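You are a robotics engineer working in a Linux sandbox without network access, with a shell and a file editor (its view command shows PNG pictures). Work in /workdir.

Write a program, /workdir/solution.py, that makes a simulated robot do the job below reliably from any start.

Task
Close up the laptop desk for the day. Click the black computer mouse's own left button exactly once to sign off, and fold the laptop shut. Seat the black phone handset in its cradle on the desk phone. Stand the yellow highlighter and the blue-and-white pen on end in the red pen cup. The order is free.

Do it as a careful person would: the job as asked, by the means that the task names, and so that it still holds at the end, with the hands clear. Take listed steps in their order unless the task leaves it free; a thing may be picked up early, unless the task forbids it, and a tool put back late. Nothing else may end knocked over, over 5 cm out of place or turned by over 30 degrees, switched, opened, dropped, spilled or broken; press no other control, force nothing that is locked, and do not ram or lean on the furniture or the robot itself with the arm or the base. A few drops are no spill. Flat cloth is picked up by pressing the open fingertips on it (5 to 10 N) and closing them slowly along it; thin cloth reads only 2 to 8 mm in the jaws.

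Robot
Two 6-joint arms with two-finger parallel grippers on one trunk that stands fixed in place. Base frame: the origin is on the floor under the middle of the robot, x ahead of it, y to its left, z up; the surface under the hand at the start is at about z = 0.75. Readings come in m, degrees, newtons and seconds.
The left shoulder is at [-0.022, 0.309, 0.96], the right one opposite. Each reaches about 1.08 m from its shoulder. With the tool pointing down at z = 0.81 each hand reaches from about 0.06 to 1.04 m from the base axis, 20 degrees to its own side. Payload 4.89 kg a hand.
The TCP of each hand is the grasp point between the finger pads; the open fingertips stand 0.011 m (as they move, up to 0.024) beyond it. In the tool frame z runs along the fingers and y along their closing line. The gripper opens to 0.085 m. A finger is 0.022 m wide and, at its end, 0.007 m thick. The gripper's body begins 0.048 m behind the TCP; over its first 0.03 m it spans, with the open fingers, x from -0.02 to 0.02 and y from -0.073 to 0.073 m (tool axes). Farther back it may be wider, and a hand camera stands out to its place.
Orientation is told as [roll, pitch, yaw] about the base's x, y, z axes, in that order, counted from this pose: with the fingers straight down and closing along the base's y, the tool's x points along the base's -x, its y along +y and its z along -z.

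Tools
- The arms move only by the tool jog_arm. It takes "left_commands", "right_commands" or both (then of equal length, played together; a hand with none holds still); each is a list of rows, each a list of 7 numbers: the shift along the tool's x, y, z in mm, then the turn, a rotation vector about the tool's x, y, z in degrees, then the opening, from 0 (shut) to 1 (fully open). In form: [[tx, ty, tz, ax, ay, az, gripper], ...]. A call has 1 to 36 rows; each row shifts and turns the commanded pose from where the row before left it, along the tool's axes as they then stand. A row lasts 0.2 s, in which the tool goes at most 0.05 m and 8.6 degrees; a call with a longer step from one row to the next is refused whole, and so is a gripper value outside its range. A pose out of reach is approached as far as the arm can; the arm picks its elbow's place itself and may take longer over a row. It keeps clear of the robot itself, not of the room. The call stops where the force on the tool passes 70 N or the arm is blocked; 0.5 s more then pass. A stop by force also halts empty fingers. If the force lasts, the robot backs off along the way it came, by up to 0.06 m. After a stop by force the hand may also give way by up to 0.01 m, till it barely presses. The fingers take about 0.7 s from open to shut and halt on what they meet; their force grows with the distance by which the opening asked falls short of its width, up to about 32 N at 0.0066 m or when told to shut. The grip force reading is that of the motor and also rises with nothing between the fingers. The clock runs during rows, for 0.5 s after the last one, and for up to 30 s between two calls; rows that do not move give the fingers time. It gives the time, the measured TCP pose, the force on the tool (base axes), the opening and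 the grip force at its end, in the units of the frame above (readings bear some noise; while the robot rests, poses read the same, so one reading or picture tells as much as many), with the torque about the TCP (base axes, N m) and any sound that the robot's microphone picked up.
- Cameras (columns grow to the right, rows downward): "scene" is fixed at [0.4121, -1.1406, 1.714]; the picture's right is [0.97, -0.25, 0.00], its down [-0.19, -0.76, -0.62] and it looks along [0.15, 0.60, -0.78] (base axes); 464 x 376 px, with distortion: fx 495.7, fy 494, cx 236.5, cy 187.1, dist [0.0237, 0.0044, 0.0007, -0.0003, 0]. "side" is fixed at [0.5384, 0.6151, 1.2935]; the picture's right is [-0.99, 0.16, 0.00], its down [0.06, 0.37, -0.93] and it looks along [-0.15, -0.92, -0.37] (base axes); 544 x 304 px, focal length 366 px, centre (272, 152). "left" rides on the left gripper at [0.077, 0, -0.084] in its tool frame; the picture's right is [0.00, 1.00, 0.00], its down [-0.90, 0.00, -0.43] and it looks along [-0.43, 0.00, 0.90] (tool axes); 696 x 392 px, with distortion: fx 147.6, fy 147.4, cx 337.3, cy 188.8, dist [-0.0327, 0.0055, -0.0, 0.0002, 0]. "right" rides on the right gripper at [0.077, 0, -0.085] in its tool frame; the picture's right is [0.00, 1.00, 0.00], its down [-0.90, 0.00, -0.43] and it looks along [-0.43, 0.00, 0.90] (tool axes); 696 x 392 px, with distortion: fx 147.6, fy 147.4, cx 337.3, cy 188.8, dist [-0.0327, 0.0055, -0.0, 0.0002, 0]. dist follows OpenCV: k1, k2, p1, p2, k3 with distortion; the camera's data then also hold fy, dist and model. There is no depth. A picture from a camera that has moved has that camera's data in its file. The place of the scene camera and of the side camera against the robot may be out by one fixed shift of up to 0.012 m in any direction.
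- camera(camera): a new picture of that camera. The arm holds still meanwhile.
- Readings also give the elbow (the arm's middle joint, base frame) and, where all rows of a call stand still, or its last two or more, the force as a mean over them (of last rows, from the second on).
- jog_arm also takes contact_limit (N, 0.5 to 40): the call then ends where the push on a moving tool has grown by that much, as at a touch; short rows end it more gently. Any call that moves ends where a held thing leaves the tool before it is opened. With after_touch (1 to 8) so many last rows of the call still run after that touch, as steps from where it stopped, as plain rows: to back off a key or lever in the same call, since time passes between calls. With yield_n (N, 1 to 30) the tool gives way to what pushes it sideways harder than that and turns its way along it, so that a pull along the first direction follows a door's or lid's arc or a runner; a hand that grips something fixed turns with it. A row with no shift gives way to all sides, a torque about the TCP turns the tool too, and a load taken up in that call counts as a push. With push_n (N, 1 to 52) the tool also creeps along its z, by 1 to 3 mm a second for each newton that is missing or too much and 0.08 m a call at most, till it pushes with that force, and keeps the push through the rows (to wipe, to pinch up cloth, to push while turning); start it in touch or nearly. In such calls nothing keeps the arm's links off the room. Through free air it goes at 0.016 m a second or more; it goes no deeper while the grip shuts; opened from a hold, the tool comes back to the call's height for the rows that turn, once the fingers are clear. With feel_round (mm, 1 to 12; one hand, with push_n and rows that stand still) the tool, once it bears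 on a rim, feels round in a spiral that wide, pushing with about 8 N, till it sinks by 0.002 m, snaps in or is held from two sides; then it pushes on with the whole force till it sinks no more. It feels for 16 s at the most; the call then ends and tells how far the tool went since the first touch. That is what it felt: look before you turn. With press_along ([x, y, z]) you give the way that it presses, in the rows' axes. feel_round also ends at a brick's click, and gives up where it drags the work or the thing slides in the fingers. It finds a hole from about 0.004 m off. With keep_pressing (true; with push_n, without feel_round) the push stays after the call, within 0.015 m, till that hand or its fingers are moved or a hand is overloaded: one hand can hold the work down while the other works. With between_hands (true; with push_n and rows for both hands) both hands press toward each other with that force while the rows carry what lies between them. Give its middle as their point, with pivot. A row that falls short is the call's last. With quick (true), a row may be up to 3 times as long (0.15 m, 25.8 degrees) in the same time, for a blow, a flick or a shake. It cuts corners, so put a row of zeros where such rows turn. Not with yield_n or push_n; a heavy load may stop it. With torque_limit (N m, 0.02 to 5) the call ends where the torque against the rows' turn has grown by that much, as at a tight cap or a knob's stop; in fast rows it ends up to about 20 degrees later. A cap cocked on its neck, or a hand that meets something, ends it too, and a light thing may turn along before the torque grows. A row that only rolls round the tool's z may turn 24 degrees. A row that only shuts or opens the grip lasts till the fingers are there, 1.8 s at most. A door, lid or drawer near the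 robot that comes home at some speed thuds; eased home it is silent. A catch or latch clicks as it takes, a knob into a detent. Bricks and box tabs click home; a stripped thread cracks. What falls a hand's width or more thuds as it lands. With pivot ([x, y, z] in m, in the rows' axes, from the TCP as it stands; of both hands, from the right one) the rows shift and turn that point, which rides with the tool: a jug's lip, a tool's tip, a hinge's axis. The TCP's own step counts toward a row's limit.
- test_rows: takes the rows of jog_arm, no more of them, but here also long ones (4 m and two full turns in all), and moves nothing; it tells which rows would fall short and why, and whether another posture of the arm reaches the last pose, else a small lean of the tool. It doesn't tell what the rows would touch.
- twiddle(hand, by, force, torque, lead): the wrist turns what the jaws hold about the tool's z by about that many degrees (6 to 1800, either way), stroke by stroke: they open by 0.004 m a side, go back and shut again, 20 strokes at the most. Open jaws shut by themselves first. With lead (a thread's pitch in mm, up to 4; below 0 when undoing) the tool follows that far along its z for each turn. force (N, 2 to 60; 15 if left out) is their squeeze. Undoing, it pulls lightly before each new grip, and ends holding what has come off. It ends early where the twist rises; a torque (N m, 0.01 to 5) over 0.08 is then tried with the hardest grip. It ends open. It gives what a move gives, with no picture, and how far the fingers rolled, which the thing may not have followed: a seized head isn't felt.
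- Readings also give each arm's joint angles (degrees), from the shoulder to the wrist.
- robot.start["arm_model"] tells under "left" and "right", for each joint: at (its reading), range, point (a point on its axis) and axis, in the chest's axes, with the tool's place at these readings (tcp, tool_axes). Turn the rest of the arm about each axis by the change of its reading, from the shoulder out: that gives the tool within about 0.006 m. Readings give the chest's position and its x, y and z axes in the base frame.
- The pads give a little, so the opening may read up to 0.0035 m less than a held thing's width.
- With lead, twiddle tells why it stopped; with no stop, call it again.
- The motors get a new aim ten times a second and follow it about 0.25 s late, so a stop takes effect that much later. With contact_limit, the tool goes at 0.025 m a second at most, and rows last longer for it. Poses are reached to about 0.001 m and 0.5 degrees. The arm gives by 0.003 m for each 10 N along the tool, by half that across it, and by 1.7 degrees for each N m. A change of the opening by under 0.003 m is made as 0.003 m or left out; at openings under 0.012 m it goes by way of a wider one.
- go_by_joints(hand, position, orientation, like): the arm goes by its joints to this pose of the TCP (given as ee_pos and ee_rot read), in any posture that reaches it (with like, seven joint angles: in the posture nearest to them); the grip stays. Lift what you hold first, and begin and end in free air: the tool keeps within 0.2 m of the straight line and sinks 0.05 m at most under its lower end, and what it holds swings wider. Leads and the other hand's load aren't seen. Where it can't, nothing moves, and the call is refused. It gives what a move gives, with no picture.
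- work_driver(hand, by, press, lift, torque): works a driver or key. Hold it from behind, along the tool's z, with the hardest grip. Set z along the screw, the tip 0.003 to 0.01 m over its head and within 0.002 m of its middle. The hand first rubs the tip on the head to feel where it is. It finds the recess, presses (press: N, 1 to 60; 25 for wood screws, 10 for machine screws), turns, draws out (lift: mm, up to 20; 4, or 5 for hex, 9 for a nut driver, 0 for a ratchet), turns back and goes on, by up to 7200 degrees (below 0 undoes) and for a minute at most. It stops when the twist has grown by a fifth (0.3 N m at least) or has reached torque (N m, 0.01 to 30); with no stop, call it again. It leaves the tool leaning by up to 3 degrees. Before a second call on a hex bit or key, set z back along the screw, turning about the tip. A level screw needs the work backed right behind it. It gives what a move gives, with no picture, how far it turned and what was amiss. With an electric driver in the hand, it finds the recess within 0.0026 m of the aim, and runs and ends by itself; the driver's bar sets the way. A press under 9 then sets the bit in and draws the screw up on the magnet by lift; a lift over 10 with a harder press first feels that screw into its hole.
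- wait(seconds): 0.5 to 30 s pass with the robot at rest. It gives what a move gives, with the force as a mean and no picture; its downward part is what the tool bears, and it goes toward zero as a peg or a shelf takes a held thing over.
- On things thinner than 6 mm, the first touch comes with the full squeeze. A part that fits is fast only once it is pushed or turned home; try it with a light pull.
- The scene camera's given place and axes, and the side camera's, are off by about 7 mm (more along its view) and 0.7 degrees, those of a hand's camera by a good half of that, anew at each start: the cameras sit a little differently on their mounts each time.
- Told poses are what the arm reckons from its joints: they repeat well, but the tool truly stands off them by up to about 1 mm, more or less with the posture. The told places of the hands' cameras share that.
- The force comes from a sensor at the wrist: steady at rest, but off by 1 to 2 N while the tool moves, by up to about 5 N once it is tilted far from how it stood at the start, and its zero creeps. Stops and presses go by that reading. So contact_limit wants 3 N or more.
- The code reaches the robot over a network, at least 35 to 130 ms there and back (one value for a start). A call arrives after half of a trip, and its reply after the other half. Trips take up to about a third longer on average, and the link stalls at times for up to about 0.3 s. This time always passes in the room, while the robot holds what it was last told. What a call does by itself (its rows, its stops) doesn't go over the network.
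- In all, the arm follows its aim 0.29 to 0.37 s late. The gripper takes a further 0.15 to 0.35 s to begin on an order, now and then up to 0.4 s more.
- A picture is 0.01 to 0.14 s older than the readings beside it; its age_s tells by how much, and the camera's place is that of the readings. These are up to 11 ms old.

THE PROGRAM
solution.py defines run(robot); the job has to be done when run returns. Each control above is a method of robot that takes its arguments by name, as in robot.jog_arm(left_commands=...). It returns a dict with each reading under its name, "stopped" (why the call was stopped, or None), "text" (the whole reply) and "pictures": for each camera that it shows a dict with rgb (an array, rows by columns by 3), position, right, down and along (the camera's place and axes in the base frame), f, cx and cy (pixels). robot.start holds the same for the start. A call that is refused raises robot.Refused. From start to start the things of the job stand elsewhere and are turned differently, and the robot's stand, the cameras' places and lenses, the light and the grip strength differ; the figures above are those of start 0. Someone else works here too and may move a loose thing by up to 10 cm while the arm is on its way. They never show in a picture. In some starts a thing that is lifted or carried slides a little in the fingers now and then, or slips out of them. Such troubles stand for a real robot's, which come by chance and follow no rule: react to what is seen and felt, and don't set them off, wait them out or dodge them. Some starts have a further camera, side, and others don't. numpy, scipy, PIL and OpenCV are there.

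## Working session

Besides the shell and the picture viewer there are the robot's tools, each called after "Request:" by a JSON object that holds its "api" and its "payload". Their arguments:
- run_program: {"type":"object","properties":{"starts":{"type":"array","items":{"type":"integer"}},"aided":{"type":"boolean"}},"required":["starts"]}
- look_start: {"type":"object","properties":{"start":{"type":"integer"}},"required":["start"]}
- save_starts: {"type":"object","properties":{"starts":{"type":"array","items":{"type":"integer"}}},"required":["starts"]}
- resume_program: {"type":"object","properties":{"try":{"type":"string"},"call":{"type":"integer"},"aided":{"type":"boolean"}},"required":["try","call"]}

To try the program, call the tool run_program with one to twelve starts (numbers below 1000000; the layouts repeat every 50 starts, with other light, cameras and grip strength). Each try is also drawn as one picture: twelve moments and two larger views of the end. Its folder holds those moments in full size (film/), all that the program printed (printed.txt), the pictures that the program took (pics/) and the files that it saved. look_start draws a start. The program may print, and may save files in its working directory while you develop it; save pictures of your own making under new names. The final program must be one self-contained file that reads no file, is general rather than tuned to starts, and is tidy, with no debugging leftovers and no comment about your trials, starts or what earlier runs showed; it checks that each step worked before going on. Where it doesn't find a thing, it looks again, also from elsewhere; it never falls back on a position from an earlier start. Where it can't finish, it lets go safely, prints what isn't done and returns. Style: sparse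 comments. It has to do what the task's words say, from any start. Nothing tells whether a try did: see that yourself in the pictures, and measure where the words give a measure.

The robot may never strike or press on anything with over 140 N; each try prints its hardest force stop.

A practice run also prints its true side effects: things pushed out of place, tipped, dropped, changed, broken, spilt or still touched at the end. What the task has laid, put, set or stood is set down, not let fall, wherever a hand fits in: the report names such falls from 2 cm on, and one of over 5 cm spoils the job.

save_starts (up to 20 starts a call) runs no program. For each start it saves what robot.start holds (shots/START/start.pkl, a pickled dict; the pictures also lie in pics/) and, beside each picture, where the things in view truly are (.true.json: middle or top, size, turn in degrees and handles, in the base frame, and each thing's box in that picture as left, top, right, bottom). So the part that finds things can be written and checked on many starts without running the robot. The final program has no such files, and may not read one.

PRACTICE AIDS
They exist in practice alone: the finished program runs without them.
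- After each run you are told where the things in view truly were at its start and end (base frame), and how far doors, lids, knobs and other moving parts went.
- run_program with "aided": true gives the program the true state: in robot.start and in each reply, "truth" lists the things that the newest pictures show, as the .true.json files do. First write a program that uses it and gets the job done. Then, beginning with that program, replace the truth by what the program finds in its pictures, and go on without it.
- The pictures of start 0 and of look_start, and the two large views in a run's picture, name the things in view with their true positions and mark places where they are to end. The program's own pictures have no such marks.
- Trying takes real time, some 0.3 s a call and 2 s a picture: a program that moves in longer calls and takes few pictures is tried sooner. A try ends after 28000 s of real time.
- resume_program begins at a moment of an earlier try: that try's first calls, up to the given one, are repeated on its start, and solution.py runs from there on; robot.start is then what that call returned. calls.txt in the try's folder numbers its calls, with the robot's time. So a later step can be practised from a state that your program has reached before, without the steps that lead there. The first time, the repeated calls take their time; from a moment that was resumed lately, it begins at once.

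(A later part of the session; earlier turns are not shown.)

Request:
{"api": "run_program", "payload": {"starts": [2021,2073,2124,2175,2228,2279,2330,2382,2434,2486,2537,2589], "aided": true}}

```text
start 2021: the program ran to its end; ended at 385 s after 225 calls; force stops 0; side effects: none; picture: runs/023_start2021/film.png
truly, at the start (base frame, m): computer mouse left key middle [0.407, -0.578, 0.784], slid to -0.0 (shut 0.0, open 0.002); phone handset middle [0.603, -0.733, 0.825], turned -20.0 degrees; phone cradle top [0.839, -0.854, 0.762], turned -140.0 degrees; laptop lid middle [0.866, -0.56, 0.879], turned to 75.0 degrees (shut 0.0, open 125.0); highlighter middle [0.363, -0.369, 0.758], turned 178.0 degrees; pen cup middle [0.324, -0.27, 0.803], turned 173.0 degrees; pen middle [0.36, -0.06, 0.755], turned 180.0 degrees; keyboard ctrl key middle [0.476, -0.012, 0.767], slid to -0.0 (shut 0.0, open 0.003); keyboard alt key middle [0.486, -0.044, 0.767], slid to -0.0 (shut 0.0, open 0.003); keyboard shift key middle [0.497, -0.008, 0.768], slid to -0.0 (shut 0.0, open 0.003); computer mouse right key middle [0.418, -0.597, 0.784], slid to -0.0 (shut 0.0, open 0.002); keyboard z key middle [0.505, -0.037, 0.768], slid to -0.0 (shut 0.0, open 0.003); keyboard caps key middle [0.515, 0.002, 0.769], slid to -0.0 (shut 0.0, open 0.003); highlighter cap middle [0.333, -0.368, 0.758], turned 178.0 degrees; keyboard x key middle [0.511, -0.055, 0.768], slid to -0.0 (shut 0.0, open 0.003); keyboard a key middle [0.523, -0.023, 0.769], slid to -0.0 (shut 0.0, open 0.003)
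truly, at the end (base frame, m): computer mouse left key middle [0.407, -0.578, 0.784], slid to -0.0 (shut 0.0, open 0.002); phone handset middle [0.837, -0.855, 0.837], turned 40.0 degrees; phone cradle top [0.839, -0.854, 0.762], turned -140.0 degrees; laptop lid middle [0.785, -0.56, 0.775], turned to -0.0 degrees (shut 0.0, open 125.0); highlighter middle [0.32, -0.287, 0.799], turned -106.0 degrees; pen cup middle [0.324, -0.27, 0.803], turned 173.0 degrees; pen middle [0.316, -0.242, 0.824], turned -164.0 degrees; highlighter cap middle [0.322, -0.279, 0.77], turned -106.0 degrees; keyboard right ctrl key middle [0.543, -0.23, 0.767], slid to -0.0 (shut 0.0, open 0.003); keyboard right alt key middle [0.533, -0.198, 0.767], slid to -0.0 (shut 0.0, open 0.003); keyboard left key middle [0.554, -0.267, 0.767], slid to -0.0 (shut 0.0, open 0.003); keyboard down key middle [0.56, -0.285, 0.767], slid to -0.0 (shut 0.0, open 0.003); mouse mat middle [0.385, -0.56, 0.751], turned -80.0 degrees; keyboard right key middle [0.565, -0.303, 0.767], slid to -0.0 (shut 0.0, open 0.003); keyboard space key middle [0.51, -0.121, 0.767], slid to -0.0 (shut 0.0, open 0.003); keyboard right shift key middle [0.563, -0.226, 0.768], slid to -0.0 (shut 0.0, open 0.003)
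truly, parts that move: computer mouse left key slides from 0 (shut) to 2 (open) mm: -0 at the start, -0 to -0 on the way, -0 at the end; laptop lid turns from 0 (shut) to 125 (open) degrees: 75 at the start, -0 to 75 on the way, -0 at the end; keyboard ctrl key slides from 0 (shut) to 3 (open) mm: -0 at the start, -0 to -0 on the way, -0 at the end; keyboard alt key slides from 0 (shut) to 3 (open) mm: -0 at the start, -0 to -0 on the way, -0 at the end; keyboard shift key slides from 0 (shut) to 3 (open) mm: -0 at the start, -0 to -0 on the way, -0 at the end; computer mouse right key slides from 0 (shut) to 2 (open) mm: -0 at the start, -0 to -0 on the way, -0 at the end; keyboard z key slides from 0 (shut) to 3 (open) mm: -0 at the start, -0 to -0 on the way, -0 at the end; keyboard caps key slides from 0 (shut) to 3 (open) mm: -0 at the start, -0 to -0 on the way, -0 at the end
Setback: the mouse has moved
Setback: the fingers missed the pen
All done.

start 2073: the program ran to its end; ended at 307 s after 178 calls; force stops 0; side effects: none; picture: runs/023_start2073/film.png
truly, at the start (base frame, m): computer mouse left key middle [0.457, -0.578, 0.784], slid to -0.0 (shut 0.0, open 0.002); phone handset middle [0.659, -0.635, 0.825], turned -105.0 degrees; phone cradle top [0.889, -0.854, 0.762], turned -140.0 degrees; laptop lid middle [0.916, -0.56, 0.879], turned to 75.0 degrees (shut 0.0, open 125.0); highlighter middle [0.413, -0.369, 0.758], turned 178.0 degrees; pen cup middle [0.422, -0.236, 0.803], turned -143.0 degrees; pen middle [0.41, -0.06, 0.755], turned 180.0 degrees; task lamp head middle [0.762, -0.675, 1.356], turned to -0.0 degrees (shut -30.0, open 40.0)
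truly, at the end (base frame, m): computer mouse left key middle [0.457, -0.578, 0.784], slid to -0.0 (shut 0.0, open 0.002); phone handset middle [0.887, -0.855, 0.837], turned -141.0 degrees; phone cradle top [0.889, -0.854, 0.762], turned -140.0 degrees; laptop lid middle [0.835, -0.56, 0.775], turned to -0.0 degrees (shut 0.0, open 125.0); highlighter middle [0.426, -0.22, 0.799], turned 75.0 degrees; pen cup middle [0.422, -0.236, 0.803], turned -143.0 degrees; pen middle [0.443, -0.257, 0.824], turned 45.0 degrees; highlighter cap middle [0.424, -0.228, 0.77], turned 75.0 degrees; keyboard right alt key middle [0.583, -0.198, 0.767], slid to -0.0 (shut 0.0, open 0.003); keyboard right ctrl key middle [0.593, -0.23, 0.767], slid to -0.0 (shut 0.0, open 0.003); keyboard left key middle [0.604, -0.267, 0.767], slid to -0.0 (shut 0.0, open 0.003); keyboard space key middle [0.56, -0.121, 0.767], slid to -0.0 (shut 0.0, open 0.003); keyboard down key middle [0.61, -0.285, 0.767], slid to -0.0 (shut 0.0, open 0.003); keyboard slash key middle [0.605, -0.2, 0.768], slid to -0.0 (shut 0.0, open 0.003); keyboard point key middle [0.6, -0.182, 0.768], slid to -0.0 (shut 0.0, open 0.003); keyboard comma key middle [0.594, -0.164, 0.768], slid to -0.0 (shut 0.0, open 0.003)
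truly, parts that move: computer mouse left key slides from 0 (shut) to 2 (open) mm: -0 at the start, -0 to -0 on the way, -0 at the end; laptop lid turns from 0 (shut) to 125 (open) degrees: 75 at the start, -0 to 75 on the way, -0 at the end; task lamp head turns from -30 (shut) to 40 (open) degrees: -0 at the start, -0 to -0 on the way, -0 at the end; computer mouse right key slides from 0 (shut) to 2 (open) mm: -0 at the start, -0 to -0 on the way, -0 at the end; laser copier power key slides from 0 (shut) to 3 (open) mm: -0 at the start, -0 to -0 on the way, -0 at the end; keyboard pad plus key slides from 0 (shut) to 3 (open) mm: -0 at the start, -0 to -0 on the way, -0 at the end; desk stapler arm turns from 0 (shut) to 8 (open) degrees: -0 at the start, -0 to -0 on the way, -0 at the end; keyboard pad point key slides from 0 (shut) to 3 (open) mm: -0 at the start, -0 to -0 on the way, -0 at the end
All done.

start 2124: the program ran to its end; ended at 319 s after 179 calls; force stops 0; side effects: none; picture: runs/023_start2124/film.png
truly, at the start (base frame, m): computer mouse left key middle [0.407, -0.528, 0.784], slid to -0.0 (shut 0.0, open 0.002); phone handset middle [0.533, -0.618, 0.825], turned 162.0 degrees; phone cradle top [0.839, -0.804, 0.762], turned -140.0 degrees; laptop lid middle [0.866, -0.51, 0.879], turned to 75.0 degrees (shut 0.0, open 125.0); highlighter middle [0.363, -0.319, 0.758], turned 178.0 degrees; pen cup middle [0.339, -0.204, 0.803], turned 90.0 degrees; pen middle [0.36, -0.01, 0.755], turned 180.0 degrees; task lamp head middle [0.712, -0.625, 1.356], turned to -0.0 degrees (shut -30.0, open 40.0); laser copier power key middle [0.556, -0.775, 0.988], slid to -0.0 (shut 0.0, open 0.003); computer mouse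 right key middle [0.418, -0.547, 0.784], slid to -0.0 (shut 0.0, open 0.002); keyboard alt key middle [0.486, 0.006, 0.767], slid to -0.0 (shut 0.0, open 0.003); keyboard ctrl key middle [0.476, 0.038, 0.767], slid to -0.0 (shut 0.0, open 0.003); keyboard z key middle [0.505, 0.013, 0.768], slid to -0.0 (shut 0.0, open 0.003); keyboard shift key middle [0.497, 0.042, 0.768], slid to -0.0 (shut 0.0, open 0.003); keyboard x key middle [0.511, -0.005, 0.768], slid to -0.0 (shut 0.0, open 0.003); keyboard c key middle [0.517, -0.023, 0.768], slid to -0.0 (shut 0.0, open 0.003)
truly, at the end (base frame, m): computer mouse left key middle [0.407, -0.528, 0.784], slid to -0.0 (shut 0.0, open 0.002); phone handset middle [0.837, -0.806, 0.837], turned -141.0 degrees; phone cradle top [0.839, -0.804, 0.762], turned -140.0 degrees; laptop lid middle [0.785, -0.51, 0.775], turned to -0.0 degrees (shut 0.0, open 125.0); highlighter middle [0.35, -0.219, 0.799], turned -47.0 degrees; pen cup middle [0.339, -0.206, 0.803], turned 88.0 degrees; pen middle [0.33, -0.177, 0.824], turned -165.0 degrees; highlighter cap middle [0.344, -0.213, 0.77], turned -47.0 degrees; keyboard right alt key middle [0.533, -0.148, 0.767], slid to -0.0 (shut 0.0, open 0.003); keyboard right ctrl key middle [0.543, -0.18, 0.767], slid to -0.0 (shut 0.0, open 0.003); keyboard left key middle [0.554, -0.217, 0.767], slid to -0.0 (shut 0.0, open 0.003); keyboard down key middle [0.56, -0.235, 0.767], slid to -0.0 (shut 0.0, open 0.003); keyboard space key middle [0.51, -0.071, 0.767], slid to -0.0 (shut 0.0, open 0.003); keyboard right key middle [0.565, -0.253, 0.767], slid to -0.0 (shut 0.0, open 0.003); keyboard slash key middle [0.555, -0.15, 0.768], slid to -0.0 (shut 0.0, open 0.003); keyboard right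 shift key middle [0.563, -0.176, 0.768], slid to -0.0 (shut 0.0, open 0.003)
truly, parts that move: computer mouse left key slides from 0 (shut) to 2 (open) mm: -0 at the start, -0 to -0 on the way, -0 at the end; laptop lid turns from 0 (shut) to 125 (open) degrees: 75 at the start, -0 to 75 on the way, -0 at the end; task lamp head turns from -30 (shut) to 40 (open) degrees: -0 at the start, -0 to -0 on the way, -0 at the end; laser copier power key slides from 0 (shut) to 3 (open) mm: -0 at the start, -0 to -0 on the way, -0 at the end; computer mouse right key slides from 0 (shut) to 2 (open) mm: -0 at the start, -0 to -0 on the way, -0 at the end; keyboard alt key slides from 0 (shut) to 3 (open) mm: -0 at the start, -0 to -0 on the way, -0 at the end; keyboard ctrl key slides from 0 (shut) to 3 (open) mm: -0 at the start, -0 to -0 on the way, -0 at the end; keyboard z key slides from 0 (shut) to 3 (open) mm: -0 at the start, -0 to -0 on the way, -0 at the end
All done.

start 2175: the program ran to its end; ended at 309 s after 179 calls; force stops 0; side effects: none; picture: runs/023_start2175/film.png
truly, at the start (base frame, m): computer mouse left key middle [0.457, -0.578, 0.784], slid to -0.0 (shut 0.0, open 0.002); phone handset middle [0.653, -0.58, 0.825], turned 149.0 degrees; phone cradle top [0.889, -0.854, 0.762], turned -140.0 degrees; laptop lid middle [0.916, -0.56, 0.879], turned to 75.0 degrees (shut 0.0, open 125.0); highlighter middle [0.413, -0.369, 0.758], turned 178.0 degrees; pen cup middle [0.351, -0.23, 0.803], turned 67.0 degrees; pen middle [0.41, -0.06, 0.755], turned 180.0 degrees; laser copier power key middle [0.606, -0.825, 0.988], slid to -0.0 (shut 0.0, open 0.003); task lamp head middle [0.762, -0.675, 1.356], turned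 to -0.0 degrees (shut -30.0, open 40.0); keyboard ctrl key middle [0.526, -0.012, 0.767], slid to -0.0 (shut 0.0, open 0.003); keyboard alt key middle [0.536, -0.044, 0.767], slid to -0.0 (shut 0.0, open 0.003); keyboard shift key middle [0.547, -0.008, 0.768], slid to -0.0 (shut 0.0, open 0.003); keyboard z key middle [0.555, -0.037, 0.768], slid to -0.0 (shut 0.0, open 0.003); keyboard caps key middle [0.565, 0.002, 0.769], slid to -0.0 (shut 0.0, open 0.003); keyboard x key middle [0.561, -0.055, 0.768], slid to -0.0 (shut 0.0, open 0.003); keyboard a key middle [0.573, -0.024, 0.769], slid to -0.0 (shut 0.0, open 0.003)
truly, at the end (base frame, m): computer mouse left key middle [0.457, -0.578, 0.784], slid to -0.0 (shut 0.0, open 0.002); phone handset middle [0.887, -0.855, 0.837], turned -141.0 degrees; phone cradle top [0.889, -0.854, 0.762], turned -140.0 degrees; laptop lid middle [0.835, -0.56, 0.775], turned to -0.0 degrees (shut 0.0, open 125.0); highlighter middle [0.36, -0.245, 0.799], turned -60.0 degrees; pen cup middle [0.351, -0.23, 0.803], turned 67.0 degrees; pen middle [0.343, -0.201, 0.824], turned -165.0 degrees; highlighter cap middle [0.355, -0.237, 0.77], turned -60.0 degrees; keyboard right alt key middle [0.583, -0.198, 0.767], slid to -0.0 (shut 0.0, open 0.003); keyboard space key middle [0.56, -0.121, 0.767], slid to -0.0 (shut 0.0, open 0.003); keyboard right ctrl key middle [0.593, -0.23, 0.767], slid to -0.0 (shut 0.0, open 0.003); keyboard left key middle [0.604, -0.267, 0.767], slid to -0.0 (shut 0.0, open 0.003); keyboard comma key middle [0.594, -0.164, 0.768], slid to -0.0 (shut 0.0, open 0.003); keyboard point key middle [0.6, -0.182, 0.768], slid to -0.0 (shut 0.0, open 0.003); keyboard m key middle [0.589, -0.146, 0.768],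 slid to -0.0 (shut 0.0, open 0.003); keyboard slash key middle [0.605, -0.2, 0.768], slid to -0.0 (shut 0.0, open 0.003)
truly, parts that move: computer mouse left key slides from 0 (shut) to 2 (open) mm: -0 at the start, -0 to -0 on the way, -0 at the end; laptop lid turns from 0 (shut) to 125 (open) degrees: 75 at the start, -0 to 75 on the way, -0 at the end; laser copier power key slides from 0 (shut) to 3 (open) mm: -0 at the start, -0 to -0 on the way, -0 at the end; task lamp head turns from -30 (shut) to 40 (open) degrees: -0 at the start, -0 to -0 on the way, -0 at the end; keyboard ctrl key slides from 0 (shut) to 3 (open) mm: -0 at the start, -0 to -0 on the way, -0 at the end; keyboard alt key slides from 0 (shut) to 3 (open) mm: -0 at the start, -0 to -0 on the way, -0 at the end; keyboard shift key slides from 0 (shut) to 3 (open) mm: -0 at the start, -0 to -0 on the way, -0 at the end; keyboard z key slides from 0 (shut) to 3 (open) mm: -0 at the start, -0 to -0 on the way, -0 at the end
All done.

start 2228: the program ran to its end; ended at 312 s after 179 calls; force stops 0; side effects: none; picture: runs/023_start2228/film.png
truly, at the start (base frame, m): computer mouse left key middle [0.407, -0.527, 0.784], slid to -0.0 (shut 0.0, open 0.002); phone handset middle [0.567, -0.505, 0.825], turned 110.0 degrees; phone cradle top [0.839, -0.803, 0.762], turned -140.0 degrees; laptop lid middle [0.866, -0.51, 0.879], turned to 75.0 degrees (shut 0.0, open 125.0); highlighter middle [0.364, -0.319, 0.758], turned 178.0 degrees; pen cup middle [0.265, -0.2, 0.803], turned 173.0 degrees; pen middle [0.36, -0.01, 0.755], turned -180.0 degrees; laser copier scan key middle [0.388, -0.909, 0.988], slid to -0.0 (shut 0.0, open 0.003); laser copier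 copy key middle [0.353, -0.937, 0.988], slid to -0.0 (shut 0.0, open 0.003); laser copier power key middle [0.556, -0.775, 0.988], slid to -0.0 (shut 0.0, open 0.003); copier toner door middle [0.458, -0.868, 0.848], turned to 0.0 degrees (shut 0.0, open 90.0); desk stapler arm middle [0.368, -0.79, 0.791], turned to -0.0 degrees (shut 0.0, open 8.0); wad of bills middle [0.572, -0.979, 1.052], turned -149.0 degrees; laser copier lid middle [0.567, -1.005, 1.014], turned to -0.0 degrees (shut 0.0, open 75.0); charging lead middle [0.322, -0.776, 0.752]; desk stapler middle [0.372, -0.787, 0.767], turned -55.0 degrees
truly, at the end (base frame, m): computer mouse left key middle [0.407, -0.528, 0.784], slid to -0.0 (shut 0.0, open 0.002); phone handset middle [0.838, -0.806, 0.837], turned 39.0 degrees; phone cradle top [0.839, -0.803, 0.762], turned -140.0 degrees; laptop lid middle [0.785, -0.51, 0.775], turned to -0.0 degrees (shut 0.0, open 125.0); highlighter middle [0.263, -0.22, 0.799], turned -90.0 degrees; pen cup middle [0.264, -0.201, 0.803], turned 172.0 degrees; pen middle [0.242, -0.181, 0.824], turned -135.0 degrees; highlighter cap middle [0.263, -0.214, 0.77], turned -90.0 degrees; mouse mat middle [0.385, -0.51, 0.751], turned -80.0 degrees; keyboard right alt key middle [0.533, -0.148, 0.767], slid to -0.0 (shut 0.0, open 0.003); keyboard right ctrl key middle [0.543, -0.18, 0.767], slid to -0.0 (shut 0.0, open 0.003); keyboard left key middle [0.554, -0.216, 0.767], slid to -0.0 (shut 0.0, open 0.003); keyboard down key middle [0.56, -0.235, 0.767], slid to -0.0 (shut 0.0, open 0.003); keyboard space key middle [0.51, -0.071, 0.767], slid to -0.0 (shut 0.0, open 0.003); keyboard right key middle [0.565, -0.253, 0.767], slid to -0.0 (shut 0.0, open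 0.003); computer mouse middle [0.39, -0.55, 0.771], turned -60.0 degrees
truly, parts that move: computer mouse left key slides from 0 (shut) to 2 (open) mm: -0 at the start, -0 to -0 on the way, -0 at the end; laptop lid turns from 0 (shut) to 125 (open) degrees: 75 at the start, -0 to 75 on the way, -0 at the end; laser copier scan key slides from 0 (shut) to 3 (open) mm: -0 at the start, -0 to -0 on the way, -0 at the end; laser copier copy key slides from 0 (shut) to 3 (open) mm: -0 at the start, -0 to -0 on the way, -0 at the end; laser copier power key slides from 0 (shut) to 3 (open) mm: -0 at the start, -0 to -0 on the way, -0 at the end; copier toner door turns from 0 (shut) to 90 (open) degrees: 0 at the start, 0 to 0 on the way, -0 at the end; desk stapler arm turns from 0 (shut) to 8 (open) degrees: -0 at the start, -0 to -0 on the way, -0 at the end; laser copier lid turns from 0 (shut) to 75 (open) degrees: -0 at the start, -0 to -0 on the way, -0 at the end
All done.

start 2279: the program ran to its end; ended at 552 s after 339 calls; force stops 0; side effects: none; picture: runs/023_start2279/film.png
truly, at the start (base frame, m): computer mouse left key middle [0.407, -0.527, 0.784], slid to -0.0 (shut 0.0, open 0.002); phone handset middle [0.453, -0.686, 0.825], turned -77.0 degrees; phone cradle top [0.839, -0.803, 0.762], turned -140.0 degrees; laptop lid middle [0.866, -0.51, 0.879], turned to 75.0 degrees (shut 0.0, open 125.0); highlighter middle [0.364, -0.319, 0.758], turned 178.0 degrees; pen cup middle [0.353, -0.198, 0.803], turned -89.0 degrees; pen middle [0.36, -0.01, 0.755], turned -180.0 degrees; laser copier power key middle [0.556, -0.775, 0.988], slid to -0.0 (shut 0.0, open 0.003); task lamp head middle [0.713, -0.625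, 1.356], turned to -0.0 degrees (shut -30.0, open 40.0); laser copier scan key middle [0.388, -0.909, 0.988], slid to -0.0 (shut 0.0, open 0.003); keyboard c key middle [0.517, -0.023, 0.768], slid to -0.0 (shut 0.0, open 0.003); keyboard x key middle [0.511, -0.005, 0.768], slid to -0.0 (shut 0.0, open 0.003); keyboard alt key middle [0.486, 0.007, 0.767], slid to -0.0 (shut 0.0, open 0.003); keyboard v key middle [0.522, -0.041, 0.768], slid to -0.0 (shut 0.0, open 0.003); keyboard z key middle [0.505, 0.013, 0.768], slid to -0.0 (shut 0.0, open 0.003); keyboard space key middle [0.51, -0.071, 0.767], slid to -0.0 (shut 0.0, open 0.003)
truly, at the end (base frame, m): computer mouse left key middle [0.407, -0.527, 0.784], slid to -0.0 (shut 0.0, open 0.002); phone handset middle [0.837, -0.805, 0.837], turned 39.0 degrees; phone cradle top [0.839, -0.803, 0.762], turned -140.0 degrees; laptop lid middle [0.785, -0.51, 0.775], turned to -0.0 degrees (shut 0.0, open 125.0); highlighter middle [0.364, -0.213, 0.799], turned -44.0 degrees; pen cup middle [0.353, -0.199, 0.803], turned -90.0 degrees; pen middle [0.344, -0.171, 0.824], turned -166.0 degrees; highlighter cap middle [0.359, -0.207, 0.77], turned -44.0 degrees; keyboard right alt key middle [0.533, -0.148, 0.767], slid to -0.0 (shut 0.0, open 0.003); keyboard right ctrl key middle [0.543, -0.18, 0.767], slid to -0.0 (shut 0.0, open 0.003); keyboard left key middle [0.554, -0.216, 0.767], slid to -0.0 (shut 0.0, open 0.003); keyboard down key middle [0.56, -0.235, 0.767], slid to -0.0 (shut 0.0, open 0.003); keyboard space key middle [0.51, -0.071, 0.767], slid to -0.0 (shut 0.0, open 0.003); keyboard right key middle [0.565, -0.253, 0.767], slid to -0.0 (shut 0.0, open 0.003); keyboard slash key middle [0.555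, -0.15, 0.768], slid to -0.0 (shut 0.0, open 0.003); keyboard point key middle [0.55, -0.132, 0.768], slid to -0.0 (shut 0.0, open 0.003)
truly, parts that move: computer mouse left key slides from 0 (shut) to 2 (open) mm: -0 at the start, -0 to -0 on the way, -0 at the end; laptop lid turns from 0 (shut) to 125 (open) degrees: 75 at the start, -0 to 75 on the way, -0 at the end; laser copier power key slides from 0 (shut) to 3 (open) mm: -0 at the start, -0 to -0 on the way, -0 at the end; task lamp head turns from -30 (shut) to 40 (open) degrees: -0 at the start, -0 to -0 on the way, -0 at the end; laser copier scan key slides from 0 (shut) to 3 (open) mm: -0 at the start, -0 to -0 on the way, -0 at the end; keyboard c key slides from 0 (shut) to 3 (open) mm: -0 at the start, -0 to -0 on the way, -0 at the end; keyboard x key slides from 0 (shut) to 3 (open) mm: -0 at the start, -0 to -0 on the way, -0 at the end; keyboard alt key slides from 0 (shut) to 3 (open) mm: -0 at the start, -0 to -0 on the way, -0 at the end
Setback: it slipped out of the fingers
Setback: it slipped out of the fingers
Setback: the handset had to be put on a free spot first
Setback: it slipped out of the fingers
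Setback: the fingers missed the pen
All done.

start 2330: the program ran to its end; ended at 323 s after 178 calls; force stops 0; side effects: none; picture: runs/023_start2330/film.png
truly, at the start (base frame, m): computer mouse left key middle [0.407, -0.528, 0.784], slid to -0.0 (shut 0.0, open 0.002); phone handset middle [0.629, -0.687, 0.825], turned -177.0 degrees; phone cradle top [0.839, -0.804, 0.762], turned -140.0 degrees; laptop lid middle [0.866, -0.51, 0.879], turned to 75.0 degrees (shut 0.0, open 125.0); highlighter middle [0.363, -0.319, 0.758], turned 178.0 degrees; pen cup middle [0.375, -0.148, 0.803], turned -177.0 degrees; pen middle [0.36, -0.01, 0.755], turned 180.0 degrees; laser copier power key middle [0.556, -0.775, 0.988], slid to -0.0 (shut 0.0, open 0.003); task lamp head middle [0.712, -0.625, 1.356], turned to -0.0 degrees (shut -30.0, open 40.0); computer mouse right key middle [0.418, -0.547, 0.784], slid to -0.0 (shut 0.0, open 0.002); laser copier scan key middle [0.388, -0.909, 0.988], slid to -0.0 (shut 0.0, open 0.003); computer mouse middle [0.39, -0.55, 0.771], turned -60.0 degrees; wad of bills middle [0.572, -0.979, 1.052], turned -149.0 degrees; laser copier copy key middle [0.353, -0.937, 0.988], slid to -0.0 (shut 0.0, open 0.003); copier toner door middle [0.457, -0.868, 0.848], turned to 0.0 degrees (shut 0.0, open 90.0); mouse mat middle [0.385, -0.51, 0.751], turned -80.0 degrees
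truly, at the end (base frame, m): computer mouse left key middle [0.407, -0.528, 0.784], slid to -0.0 (shut 0.0, open 0.002); phone handset middle [0.839, -0.807, 0.837], turned -140.0 degrees; phone cradle top [0.839, -0.804, 0.762], turned -140.0 degrees; laptop lid middle [0.785, -0.51, 0.775], turned to -0.0 degrees (shut 0.0, open 125.0); highlighter middle [0.375, -0.13, 0.799], turned 90.0 degrees; pen cup middle [0.375, -0.148, 0.803], turned -177.0 degrees; pen middle [0.399, -0.163, 0.824], turned 60.0 degrees; highlighter cap middle [0.375, -0.137, 0.77], turned 90.0 degrees; keyboard right alt key middle [0.533, -0.148, 0.767], slid to -0.0 (shut 0.0, open 0.003); keyboard right ctrl key middle [0.543, -0.18, 0.767], slid to -0.0 (shut 0.0, open 0.003); keyboard space key middle [0.51, -0.071, 0.767], slid to -0.0 (shut 0.0, open 0.003); keyboard left key middle [0.554, -0.217, 0.767], slid to -0.0 (shut 0.0, open 0.003); keyboard point key middle [0.55, -0.132, 0.768], slid to -0.0 (shut 0.0, open 0.003); keyboard comma key middle [0.544, -0.114, 0.768], slid to -0.0 (shut 0.0, open 0.003); keyboard slash key middle [0.555, -0.15, 0.768], slid to -0.0 (shut 0.0, open 0.003); keyboard m key middle [0.539, -0.096, 0.768], slid to -0.0 (shut 0.0, open 0.003)
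truly, parts that move: computer mouse left key slides from 0 (shut) to 2 (open) mm: -0 at the start, -0 to -0 on the way, -0 at the end; laptop lid turns from 0 (shut) to 125 (open) degrees: 75 at the start, -0 to 75 on the way, -0 at the end; laser copier power key slides from 0 (shut) to 3 (open) mm: -0 at the start, -0 to -0 on the way, -0 at the end; task lamp head turns from -30 (shut) to 40 (open) degrees: -0 at the start, -0 to -0 on the way, -0 at the end; computer mouse right key slides from 0 (shut) to 2 (open) mm: -0 at the start, -0 to -0 on the way, -0 at the end; laser copier scan key slides from 0 (shut) to 3 (open) mm: -0 at the start, -0 to -0 on the way, -0 at the end; laser copier copy key slides from 0 (shut) to 3 (open) mm: -0 at the start, -0 to -0 on the way, -0 at the end; copier toner door turns from 0 (shut) to 90 (open) degrees: 0 at the start, 0 to 0 on the way, 0 at the end
All done.

start 2382: the program ran to its end; ended at 335 s after 202 calls; force stops 0; side effects: none; picture: runs/023_start2382/film.png
truly, at the start (base frame, m): computer mouse left key middle [0.407, -0.578, 0.784], slid to -0.0 (shut 0.0, open 0.002); phone handset middle [0.608, -0.659, 0.825], turned 121.0 degrees; phone cradle top [0.839, -0.854, 0.762], turned -140.0 degrees; laptop lid middle [0.866, -0.56, 0.879], turned to 75.0 degrees (shut 0.0, open 125.0); highlighter middle [0.363, -0.369, 0.758], turned 178.0 degrees; pen cup middle [0.304, -0.251, 0.803], turned 6.0 degrees; pen middle [0.36, -0.06, 0.755], turned 180.0 degrees; computer mouse right key middle [0.418, -0.597, 0.784], slid to -0.0 (shut 0.0, open 0.002); computer mouse middle [0.39, -0.6, 0.771], turned -60.0 degrees; mouse mat middle [0.385, -0.56, 0.751], turned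 -80.0 degrees; highlighter cap middle [0.333, -0.368, 0.758], turned 178.0 degrees; laser copier power key middle [0.556, -0.825, 0.988], slid to -0.0 (shut 0.0, open 0.003); keyboard pad plus key middle [0.59, -0.384, 0.767], slid to -0.0 (shut 0.0, open 0.003); keyboard pad point key middle [0.585, -0.366, 0.767], slid to -0.0 (shut 0.0, open 0.003); keyboard pad zero key middle [0.576, -0.339, 0.767], slid to -0.0 (shut 0.0, open 0.003); keyboard pad minus key middle [0.61, -0.378, 0.768], slid to -0.0 (shut 0.0, open 0.003)
truly, at the end (base frame, m): computer mouse left key middle [0.407, -0.578, 0.784], slid to -0.0 (shut 0.0, open 0.002); phone handset middle [0.837, -0.855, 0.837], turned 39.0 degrees; phone cradle top [0.839, -0.854, 0.762], turned -140.0 degrees; laptop lid middle [0.785, -0.56, 0.775], turned to -0.0 degrees (shut 0.0, open 125.0); highlighter middle [0.304, -0.27, 0.799], turned -103.0 degrees; pen cup middle [0.305, -0.253, 0.803], turned 8.0 degrees; pen middle [0.29, -0.227, 0.824], turned -149.0 degrees; highlighter cap middle [0.305, -0.262, 0.77], turned -103.0 degrees; keyboard right alt key middle [0.533, -0.198, 0.767], slid to -0.0 (shut 0.0, open 0.003); keyboard right ctrl key middle [0.543, -0.23, 0.767], slid to -0.0 (shut 0.0, open 0.003); keyboard left key middle [0.554, -0.267, 0.767], slid to -0.0 (shut 0.0, open 0.003); keyboard space key middle [0.51, -0.121, 0.767], slid to -0.0 (shut 0.0, open 0.003); keyboard down key middle [0.56, -0.285, 0.767], slid to -0.0 (shut 0.0, open 0.003); keyboard right key middle [0.565, -0.303, 0.767], slid to -0.0 (shut 0.0, open 0.003); keyboard slash key middle [0.555, -0.2, 0.768], slid to -0.0 (shut 0.0, open 0.003); keyboard point key middle [0.55, -0.182, 0.768], slid to -0.0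 (shut 0.0, open 0.003)
truly, parts that move: computer mouse left key slides from 0 (shut) to 2 (open) mm: -0 at the start, -0 to -0 on the way, -0 at the end; laptop lid turns from 0 (shut) to 125 (open) degrees: 75 at the start, -0 to 75 on the way, -0 at the end; computer mouse right key slides from 0 (shut) to 2 (open) mm: -0 at the start, -0 to -0 on the way, -0 at the end; laser copier power key slides from 0 (shut) to 3 (open) mm: -0 at the start, -0 to -0 on the way, -0 at the end; keyboard pad plus key slides from 0 (shut) to 3 (open) mm: -0 at the start, -0 to -0 on the way, -0 at the end; keyboard pad point key slides from 0 (shut) to 3 (open) mm: -0 at the start, -0 to -0 on the way, -0 at the end; keyboard pad zero key slides from 0 (shut) to 3 (open) mm: -0 at the start, -0 to -0 on the way, -0 at the end; keyboard pad minus key slides from 0 (shut) to 3 (open) mm: -0 at the start, -0 to -0 on the way, -0 at the end
Setback: the mouse has moved
All done.

start 2434: the program ran to its end; ended at 298 s after 179 calls; force stops 0; side effects: none; picture: runs/023_start2434/film.png
truly, at the start (base frame, m): computer mouse left key middle [0.407, -0.527, 0.784], slid to -0.0 (shut 0.0, open 0.002); phone handset middle [0.579, -0.494, 0.825], turned 54.0 degrees; phone cradle top [0.839, -0.803, 0.762], turned -140.0 degrees; laptop lid middle [0.866, -0.51, 0.879], turned to 75.0 degrees (shut 0.0, open 125.0); highlighter middle [0.364, -0.319, 0.758], turned 178.0 degrees; pen cup middle [0.345, -0.16, 0.803], turned 132.0 degrees; pen middle [0.36, -0.01, 0.755], turned -180.0 degrees; task lamp head middle [0.713, -0.625, 1.356], turned to -0.0 degrees (shut -30.0, open 40.0); laser copier power key middle [0.556, -0.775, 0.988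], slid to -0.0 (shut 0.0, open 0.003); computer mouse right key middle [0.418, -0.547, 0.784], slid to -0.0 (shut 0.0, open 0.002)
truly, at the end (base frame, m): computer mouse left key middle [0.407, -0.528, 0.784], slid to -0.0 (shut 0.0, open 0.002); phone handset middle [0.837, -0.805, 0.837], turned 39.0 degrees; phone cradle top [0.839, -0.803, 0.762], turned -140.0 degrees; laptop lid middle [0.785, -0.51, 0.775], turned to -0.0 degrees (shut 0.0, open 125.0); highlighter middle [0.356, -0.173, 0.799], turned -45.0 degrees; pen cup middle [0.345, -0.16, 0.803], turned 132.0 degrees; pen middle [0.338, -0.132, 0.824], turned -165.0 degrees; highlighter cap middle [0.35, -0.167, 0.77], turned -45.0 degrees; keyboard right alt key middle [0.533, -0.148, 0.767], slid to -0.0 (shut 0.0, open 0.003); keyboard right ctrl key middle [0.543, -0.18, 0.767], slid to -0.0 (shut 0.0, open 0.003); keyboard space key middle [0.51, -0.071, 0.767], slid to -0.0 (shut 0.0, open 0.003); keyboard left key middle [0.554, -0.216, 0.767], slid to -0.0 (shut 0.0, open 0.003); keyboard down key middle [0.56, -0.235, 0.767], slid to -0.0 (shut 0.0, open 0.003); keyboard point key middle [0.55, -0.132, 0.768], slid to -0.0 (shut 0.0, open 0.003); keyboard slash key middle [0.555, -0.15, 0.768], slid to -0.0 (shut 0.0, open 0.003); keyboard comma key middle [0.544, -0.114, 0.768], slid to -0.0 (shut 0.0, open 0.003)
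truly, parts that move: computer mouse left key slides from 0 (shut) to 2 (open) mm: -0 at the start, -0 to -0 on the way, -0 at the end; laptop lid turns from 0 (shut) to 125 (open) degrees: 75 at the start, -0 to 75 on the way, -0 at the end; task lamp head turns from -30 (shut) to 40 (open) degrees: -0 at the start, -0 to -0 on the way, -0 at the end; laser copier power key slides from 0 (shut) to 3 (open) mm: -0 at the start, -0 to -0 on the way, -0 at the end; computer mouse right key slides from 0 (shut) to 2 (open) mm: -0 at the start, -0 to -0 on the way, -0 at the end; desk stapler arm turns from 0 (shut) to 8 (open) degrees: -0 at the start, -0 to -0 on the way, -0 at the end; laser copier scan key slides from 0 (shut) to 3 (open) mm: -0 at the start, -0 to -0 on the way, -0 at the end; copier toner door turns from 0 (shut) to 90 (open) degrees: 0 at the start, 0 to 0 on the way, -0 at the end
All done.

start 2486: the program ran to its end; ended at 320 s after 181 calls; force stops 0; side effects: none; picture: runs/023_start2486/film.png
truly, at the start (base frame, m): computer mouse left key middle [0.507, -0.578, 0.784], slid to -0.0 (shut 0.0, open 0.002); phone handset middle [0.649, -0.728, 0.825], turned 57.0 degrees; phone cradle top [0.939, -0.854, 0.762], turned -140.0 degrees; laptop lid middle [0.966, -0.56, 0.879], turned to 75.0 degrees (shut 0.0, open 125.0); highlighter middle [0.463, -0.369, 0.758], turned 178.0 degrees; pen cup middle [0.418, -0.294, 0.803], turned -174.0 degrees; pen middle [0.46, -0.06, 0.755], turned 180.0 degrees; keyboard ctrl key middle [0.576, -0.012, 0.767], slid to -0.0 (shut 0.0, open 0.003); keyboard alt key middle [0.586, -0.044, 0.767], slid to -0.0 (shut 0.0, open 0.003); keyboard shift key middle [0.597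, -0.008, 0.768], slid to -0.0 (shut 0.0, open 0.003); keyboard z key middle [0.605, -0.037, 0.768], slid to -0.0 (shut 0.0, open 0.003); keyboard x key middle [0.611, -0.055, 0.768], slid to -0.0 (shut 0.0, open 0.003); keyboard caps key middle [0.615, 0.002, 0.769], slid to -0.0 (shut 0.0, open 0.003); keyboard a key middle [0.623, -0.024, 0.769], slid to -0.0 (shut 0.0, open 0.003); keyboard c key middle [0.617, -0.073, 0.768], slid to -0.0 (shut 0.0, open 0.003); keyboard s key middle [0.628, -0.042, 0.769], slid to -0.0 (shut 0.0, open 0.003)
truly, at the end (base frame, m): computer mouse left key middle [0.507, -0.578, 0.784], slid to -0.0 (shut 0.0, open 0.002); phone handset middle [0.938, -0.856, 0.837], turned 40.0 degrees; phone cradle top [0.939, -0.854, 0.762], turned -140.0 degrees; laptop lid middle [0.885, -0.56, 0.775], turned to -0.0 degrees (shut 0.0, open 125.0); highlighter middle [0.503, -0.223, 0.799], turned 75.0 degrees; pen cup middle [0.498, -0.239, 0.803], turned -175.0 degrees; pen middle [0.519, -0.26, 0.824], turned 45.0 degrees; highlighter cap middle [0.501, -0.231, 0.77], turned 75.0 degrees; keyboard right alt key middle [0.633, -0.198, 0.767], slid to -0.0 (shut 0.0, open 0.003); keyboard right ctrl key middle [0.643, -0.23, 0.767], slid to -0.0 (shut 0.0, open 0.003); keyboard left key middle [0.654, -0.267, 0.767], slid to -0.0 (shut 0.0, open 0.003); keyboard down key middle [0.66, -0.285, 0.767], slid to -0.0 (shut 0.0, open 0.003); keyboard slash key middle [0.655, -0.2, 0.768], slid to -0.0 (shut 0.0, open 0.003); keyboard space key middle [0.61, -0.121, 0.767], slid to -0.0 (shut 0.0, open 0.003); keyboard right shift key middle [0.663, -0.226, 0.768], slid to -0.0 (shut 0.0, open 0.003); keyboard point key middle [0.65, -0.182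, 0.768], slid to -0.0 (shut 0.0, open 0.003)
truly, parts that move: computer mouse left key slides from 0 (shut) to 2 (open) mm: -0 at the start, -0 to -0 on the way, -0 at the end; laptop lid turns from 0 (shut) to 125 (open) degrees: 75 at the start, -0 to 75 on the way, -0 at the end; keyboard ctrl key slides from 0 (shut) to 3 (open) mm: -0 at the start, -0 to -0 on the way, -0 at the end; keyboard alt key slides from 0 (shut) to 3 (open) mm: -0 at the start, -0 to -0 on the way, -0 at the end; keyboard shift key slides from 0 (shut) to 3 (open) mm: -0 at the start, -0 to -0 on the way, -0 at the end; keyboard z key slides from 0 (shut) to 3 (open) mm: -0 at the start, -0 to -0 on the way, -0 at the end; keyboard x key slides from 0 (shut) to 3 (open) mm: -0 at the start, -0 to -0 on the way, -0 at the end; keyboard caps key slides from 0 (shut) to 3 (open) mm: -0 at the start, -0 to -0 on the way, -0 at the end
All done.

start 2537: the program ran to its end; ended at 300 s after 181 calls; force stops 0; side effects: none; picture: runs/023_start2537/film.png
truly, at the start (base frame, m): computer mouse left key middle [0.457, -0.577, 0.784], slid to -0.0 (shut 0.0, open 0.002); phone handset middle [0.673, -0.582, 0.825], turned 121.0 degrees; phone cradle top [0.889, -0.853, 0.762], turned -140.0 degrees; laptop lid middle [0.916, -0.56, 0.879], turned to 75.0 degrees (shut 0.0, open 125.0); highlighter middle [0.414, -0.369, 0.758], turned 178.0 degrees; pen cup middle [0.416, -0.247, 0.803], turned 97.0 degrees; pen middle [0.41, -0.06, 0.755], turned -180.0 degrees; keyboard ctrl key middle [0.526, -0.012, 0.767], slid to -0.0 (shut 0.0, open 0.003); keyboard shift key middle [0.547, -0.007, 0.768], slid to -0.0 (shut 0.0, open 0.003); keyboard alt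 key middle [0.536, -0.043, 0.767], slid to -0.0 (shut 0.0, open 0.003); keyboard caps key middle [0.565, 0.002, 0.769], slid to -0.0 (shut 0.0, open 0.003); keyboard z key middle [0.555, -0.037, 0.768], slid to -0.0 (shut 0.0, open 0.003); keyboard a key middle [0.573, -0.023, 0.769], slid to -0.0 (shut 0.0, open 0.003); keyboard x key middle [0.561, -0.055, 0.768], slid to -0.0 (shut 0.0, open 0.003); keyboard tab key middle [0.584, 0.011, 0.77], slid to -0.0 (shut 0.0, open 0.003); keyboard s key middle [0.578, -0.041, 0.769], slid to -0.0 (shut 0.0, open 0.003)
truly, at the end (base frame, m): computer mouse left key middle [0.457, -0.577, 0.784], slid to -0.0 (shut 0.0, open 0.002); phone handset middle [0.888, -0.855, 0.837], turned 39.0 degrees; phone cradle top [0.889, -0.853, 0.762], turned -140.0 degrees; laptop lid middle [0.835, -0.56, 0.775], turned to -0.0 degrees (shut 0.0, open 125.0); highlighter middle [0.42, -0.231, 0.799], turned 74.0 degrees; pen cup middle [0.416, -0.247, 0.803], turned 97.0 degrees; pen middle [0.437, -0.269, 0.824], turned 45.0 degrees; highlighter cap middle [0.417, -0.24, 0.77], turned 74.0 degrees; keyboard right alt key middle [0.583, -0.198, 0.767], slid to -0.0 (shut 0.0, open 0.003); keyboard right ctrl key middle [0.593, -0.23, 0.767], slid to -0.0 (shut 0.0, open 0.003); keyboard left key middle [0.604, -0.266, 0.767], slid to -0.0 (shut 0.0, open 0.003); keyboard down key middle [0.61, -0.285, 0.767], slid to -0.0 (shut 0.0, open 0.003); keyboard space key middle [0.56, -0.121, 0.767], slid to -0.0 (shut 0.0, open 0.003); keyboard right key middle [0.615, -0.303, 0.767], slid to -0.0 (shut 0.0, open 0.003); keyboard slash key middle [0.605, -0.2, 0.768], slid to -0.0 (shut 0.0, open 0.003); keyboard right shift key middle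 [0.613, -0.226, 0.768], slid to -0.0 (shut 0.0, open 0.003)
truly, parts that move: computer mouse left key slides from 0 (shut) to 2 (open) mm: -0 at the start, -0 to -0 on the way, -0 at the end; laptop lid turns from 0 (shut) to 125 (open) degrees: 75 at the start, -0 to 75 on the way, -0 at the end; keyboard ctrl key slides from 0 (shut) to 3 (open) mm: -0 at the start, -0 to -0 on the way, -0 at the end; keyboard shift key slides from 0 (shut) to 3 (open) mm: -0 at the start, -0 to -0 on the way, -0 at the end; keyboard alt key slides from 0 (shut) to 3 (open) mm: -0 at the start, -0 to -0 on the way, -0 at the end; keyboard caps key slides from 0 (shut) to 3 (open) mm: -0 at the start, -0 to -0 on the way, -0 at the end; keyboard z key slides from 0 (shut) to 3 (open) mm: -0 at the start, -0 to -0 on the way, -0 at the end; keyboard a key slides from 0 (shut) to 3 (open) mm: -0 at the start, -0 to -0 on the way, -0 at the end
All done.

start 2589: the program ran to its end; ended at 306 s after 179 calls; force stops 0; side effects: none; picture: runs/023_start2589/film.png
truly, at the start (base frame, m): computer mouse left key middle [0.457, -0.578, 0.784], slid to -0.0 (shut 0.0, open 0.002); phone handset middle [0.591, -0.554, 0.825], turned -79.0 degrees; phone cradle top [0.889, -0.854, 0.762], turned -140.0 degrees; laptop lid middle [0.916, -0.56, 0.879], turned to 75.0 degrees (shut 0.0, open 125.0); highlighter middle [0.413, -0.369, 0.758], turned 178.0 degrees; pen cup middle [0.4, -0.286, 0.803], turned 69.0 degrees; pen middle [0.41, -0.06, 0.755], turned 180.0 degrees
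truly, at the end (base frame, m): computer mouse left key middle [0.457, -0.578, 0.784], slid to -0.0 (shut 0.0, open 0.002); phone handset middle [0.888, -0.856, 0.837], turned -141.0 degrees; phone cradle top [0.889, -0.854, 0.762], turned -140.0 degrees; laptop lid middle [0.835, -0.56, 0.775], turned to -0.0 degrees (shut 0.0, open 125.0); highlighter middle [0.408, -0.301, 0.799], turned -61.0 degrees; pen cup middle [0.4, -0.286, 0.803], turned 69.0 degrees; pen middle [0.4, -0.256, 0.824], turned -180.0 degrees; highlighter cap middle [0.404, -0.294, 0.77], turned -61.0 degrees; keyboard right ctrl key middle [0.593, -0.23, 0.767], slid to -0.0 (shut 0.0, open 0.003); keyboard left key middle [0.604, -0.267, 0.767], slid to -0.0 (shut 0.0, open 0.003); keyboard right alt key middle [0.583, -0.198, 0.767], slid to -0.0 (shut 0.0, open 0.003); keyboard down key middle [0.61, -0.285, 0.767], slid to -0.0 (shut 0.0, open 0.003); mouse mat middle [0.435, -0.56, 0.751], turned -80.0 degrees; keyboard right key middle [0.615, -0.303, 0.767], slid to -0.0 (shut 0.0, open 0.003); keyboard pad zero key middle [0.626, -0.339, 0.767], slid to -0.0 (shut 0.0, open 0.003); keyboard right shift key middle [0.613, -0.226, 0.768], slid to -0.0 (shut 0.0, open 0.003)
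truly, parts that move: computer mouse left key slides from 0 (shut) to 2 (open) mm: -0 at the start, -0 to -0 on the way, -0 at the end; laptop lid turns from 0 (shut) to 125 (open) degrees: 75 at the start, -0 to 75 on the way, -0 at the end; computer mouse right key slides from 0 (shut) to 2 (open) mm: -0 at the start, -0 to -0 on the way, -0 at the end; laser copier power key slides from 0 (shut) to 3 (open) mm: -0 at the start, -0 to -0 on the way, -0 at the end; desk stapler arm turns from 0 (shut) to 8 (open) degrees: -0 at the start, -0 to -0 on the way, -0 at the end; keyboard pad plus key slides from 0 (shut) to 3 (open) mm: -0 at the start, -0 to -0 on the way, -0 at the end; keyboard pad point key slides from 0 (shut) to 3 (open) mm: -0 at the start, -0 to -0 on the way, -0 at the end; keyboard pad minus key slides from 0 (shut) to 3 (open) mm: -0 at the start, -0 to -0 on the way, -0 at the end
All done.
```

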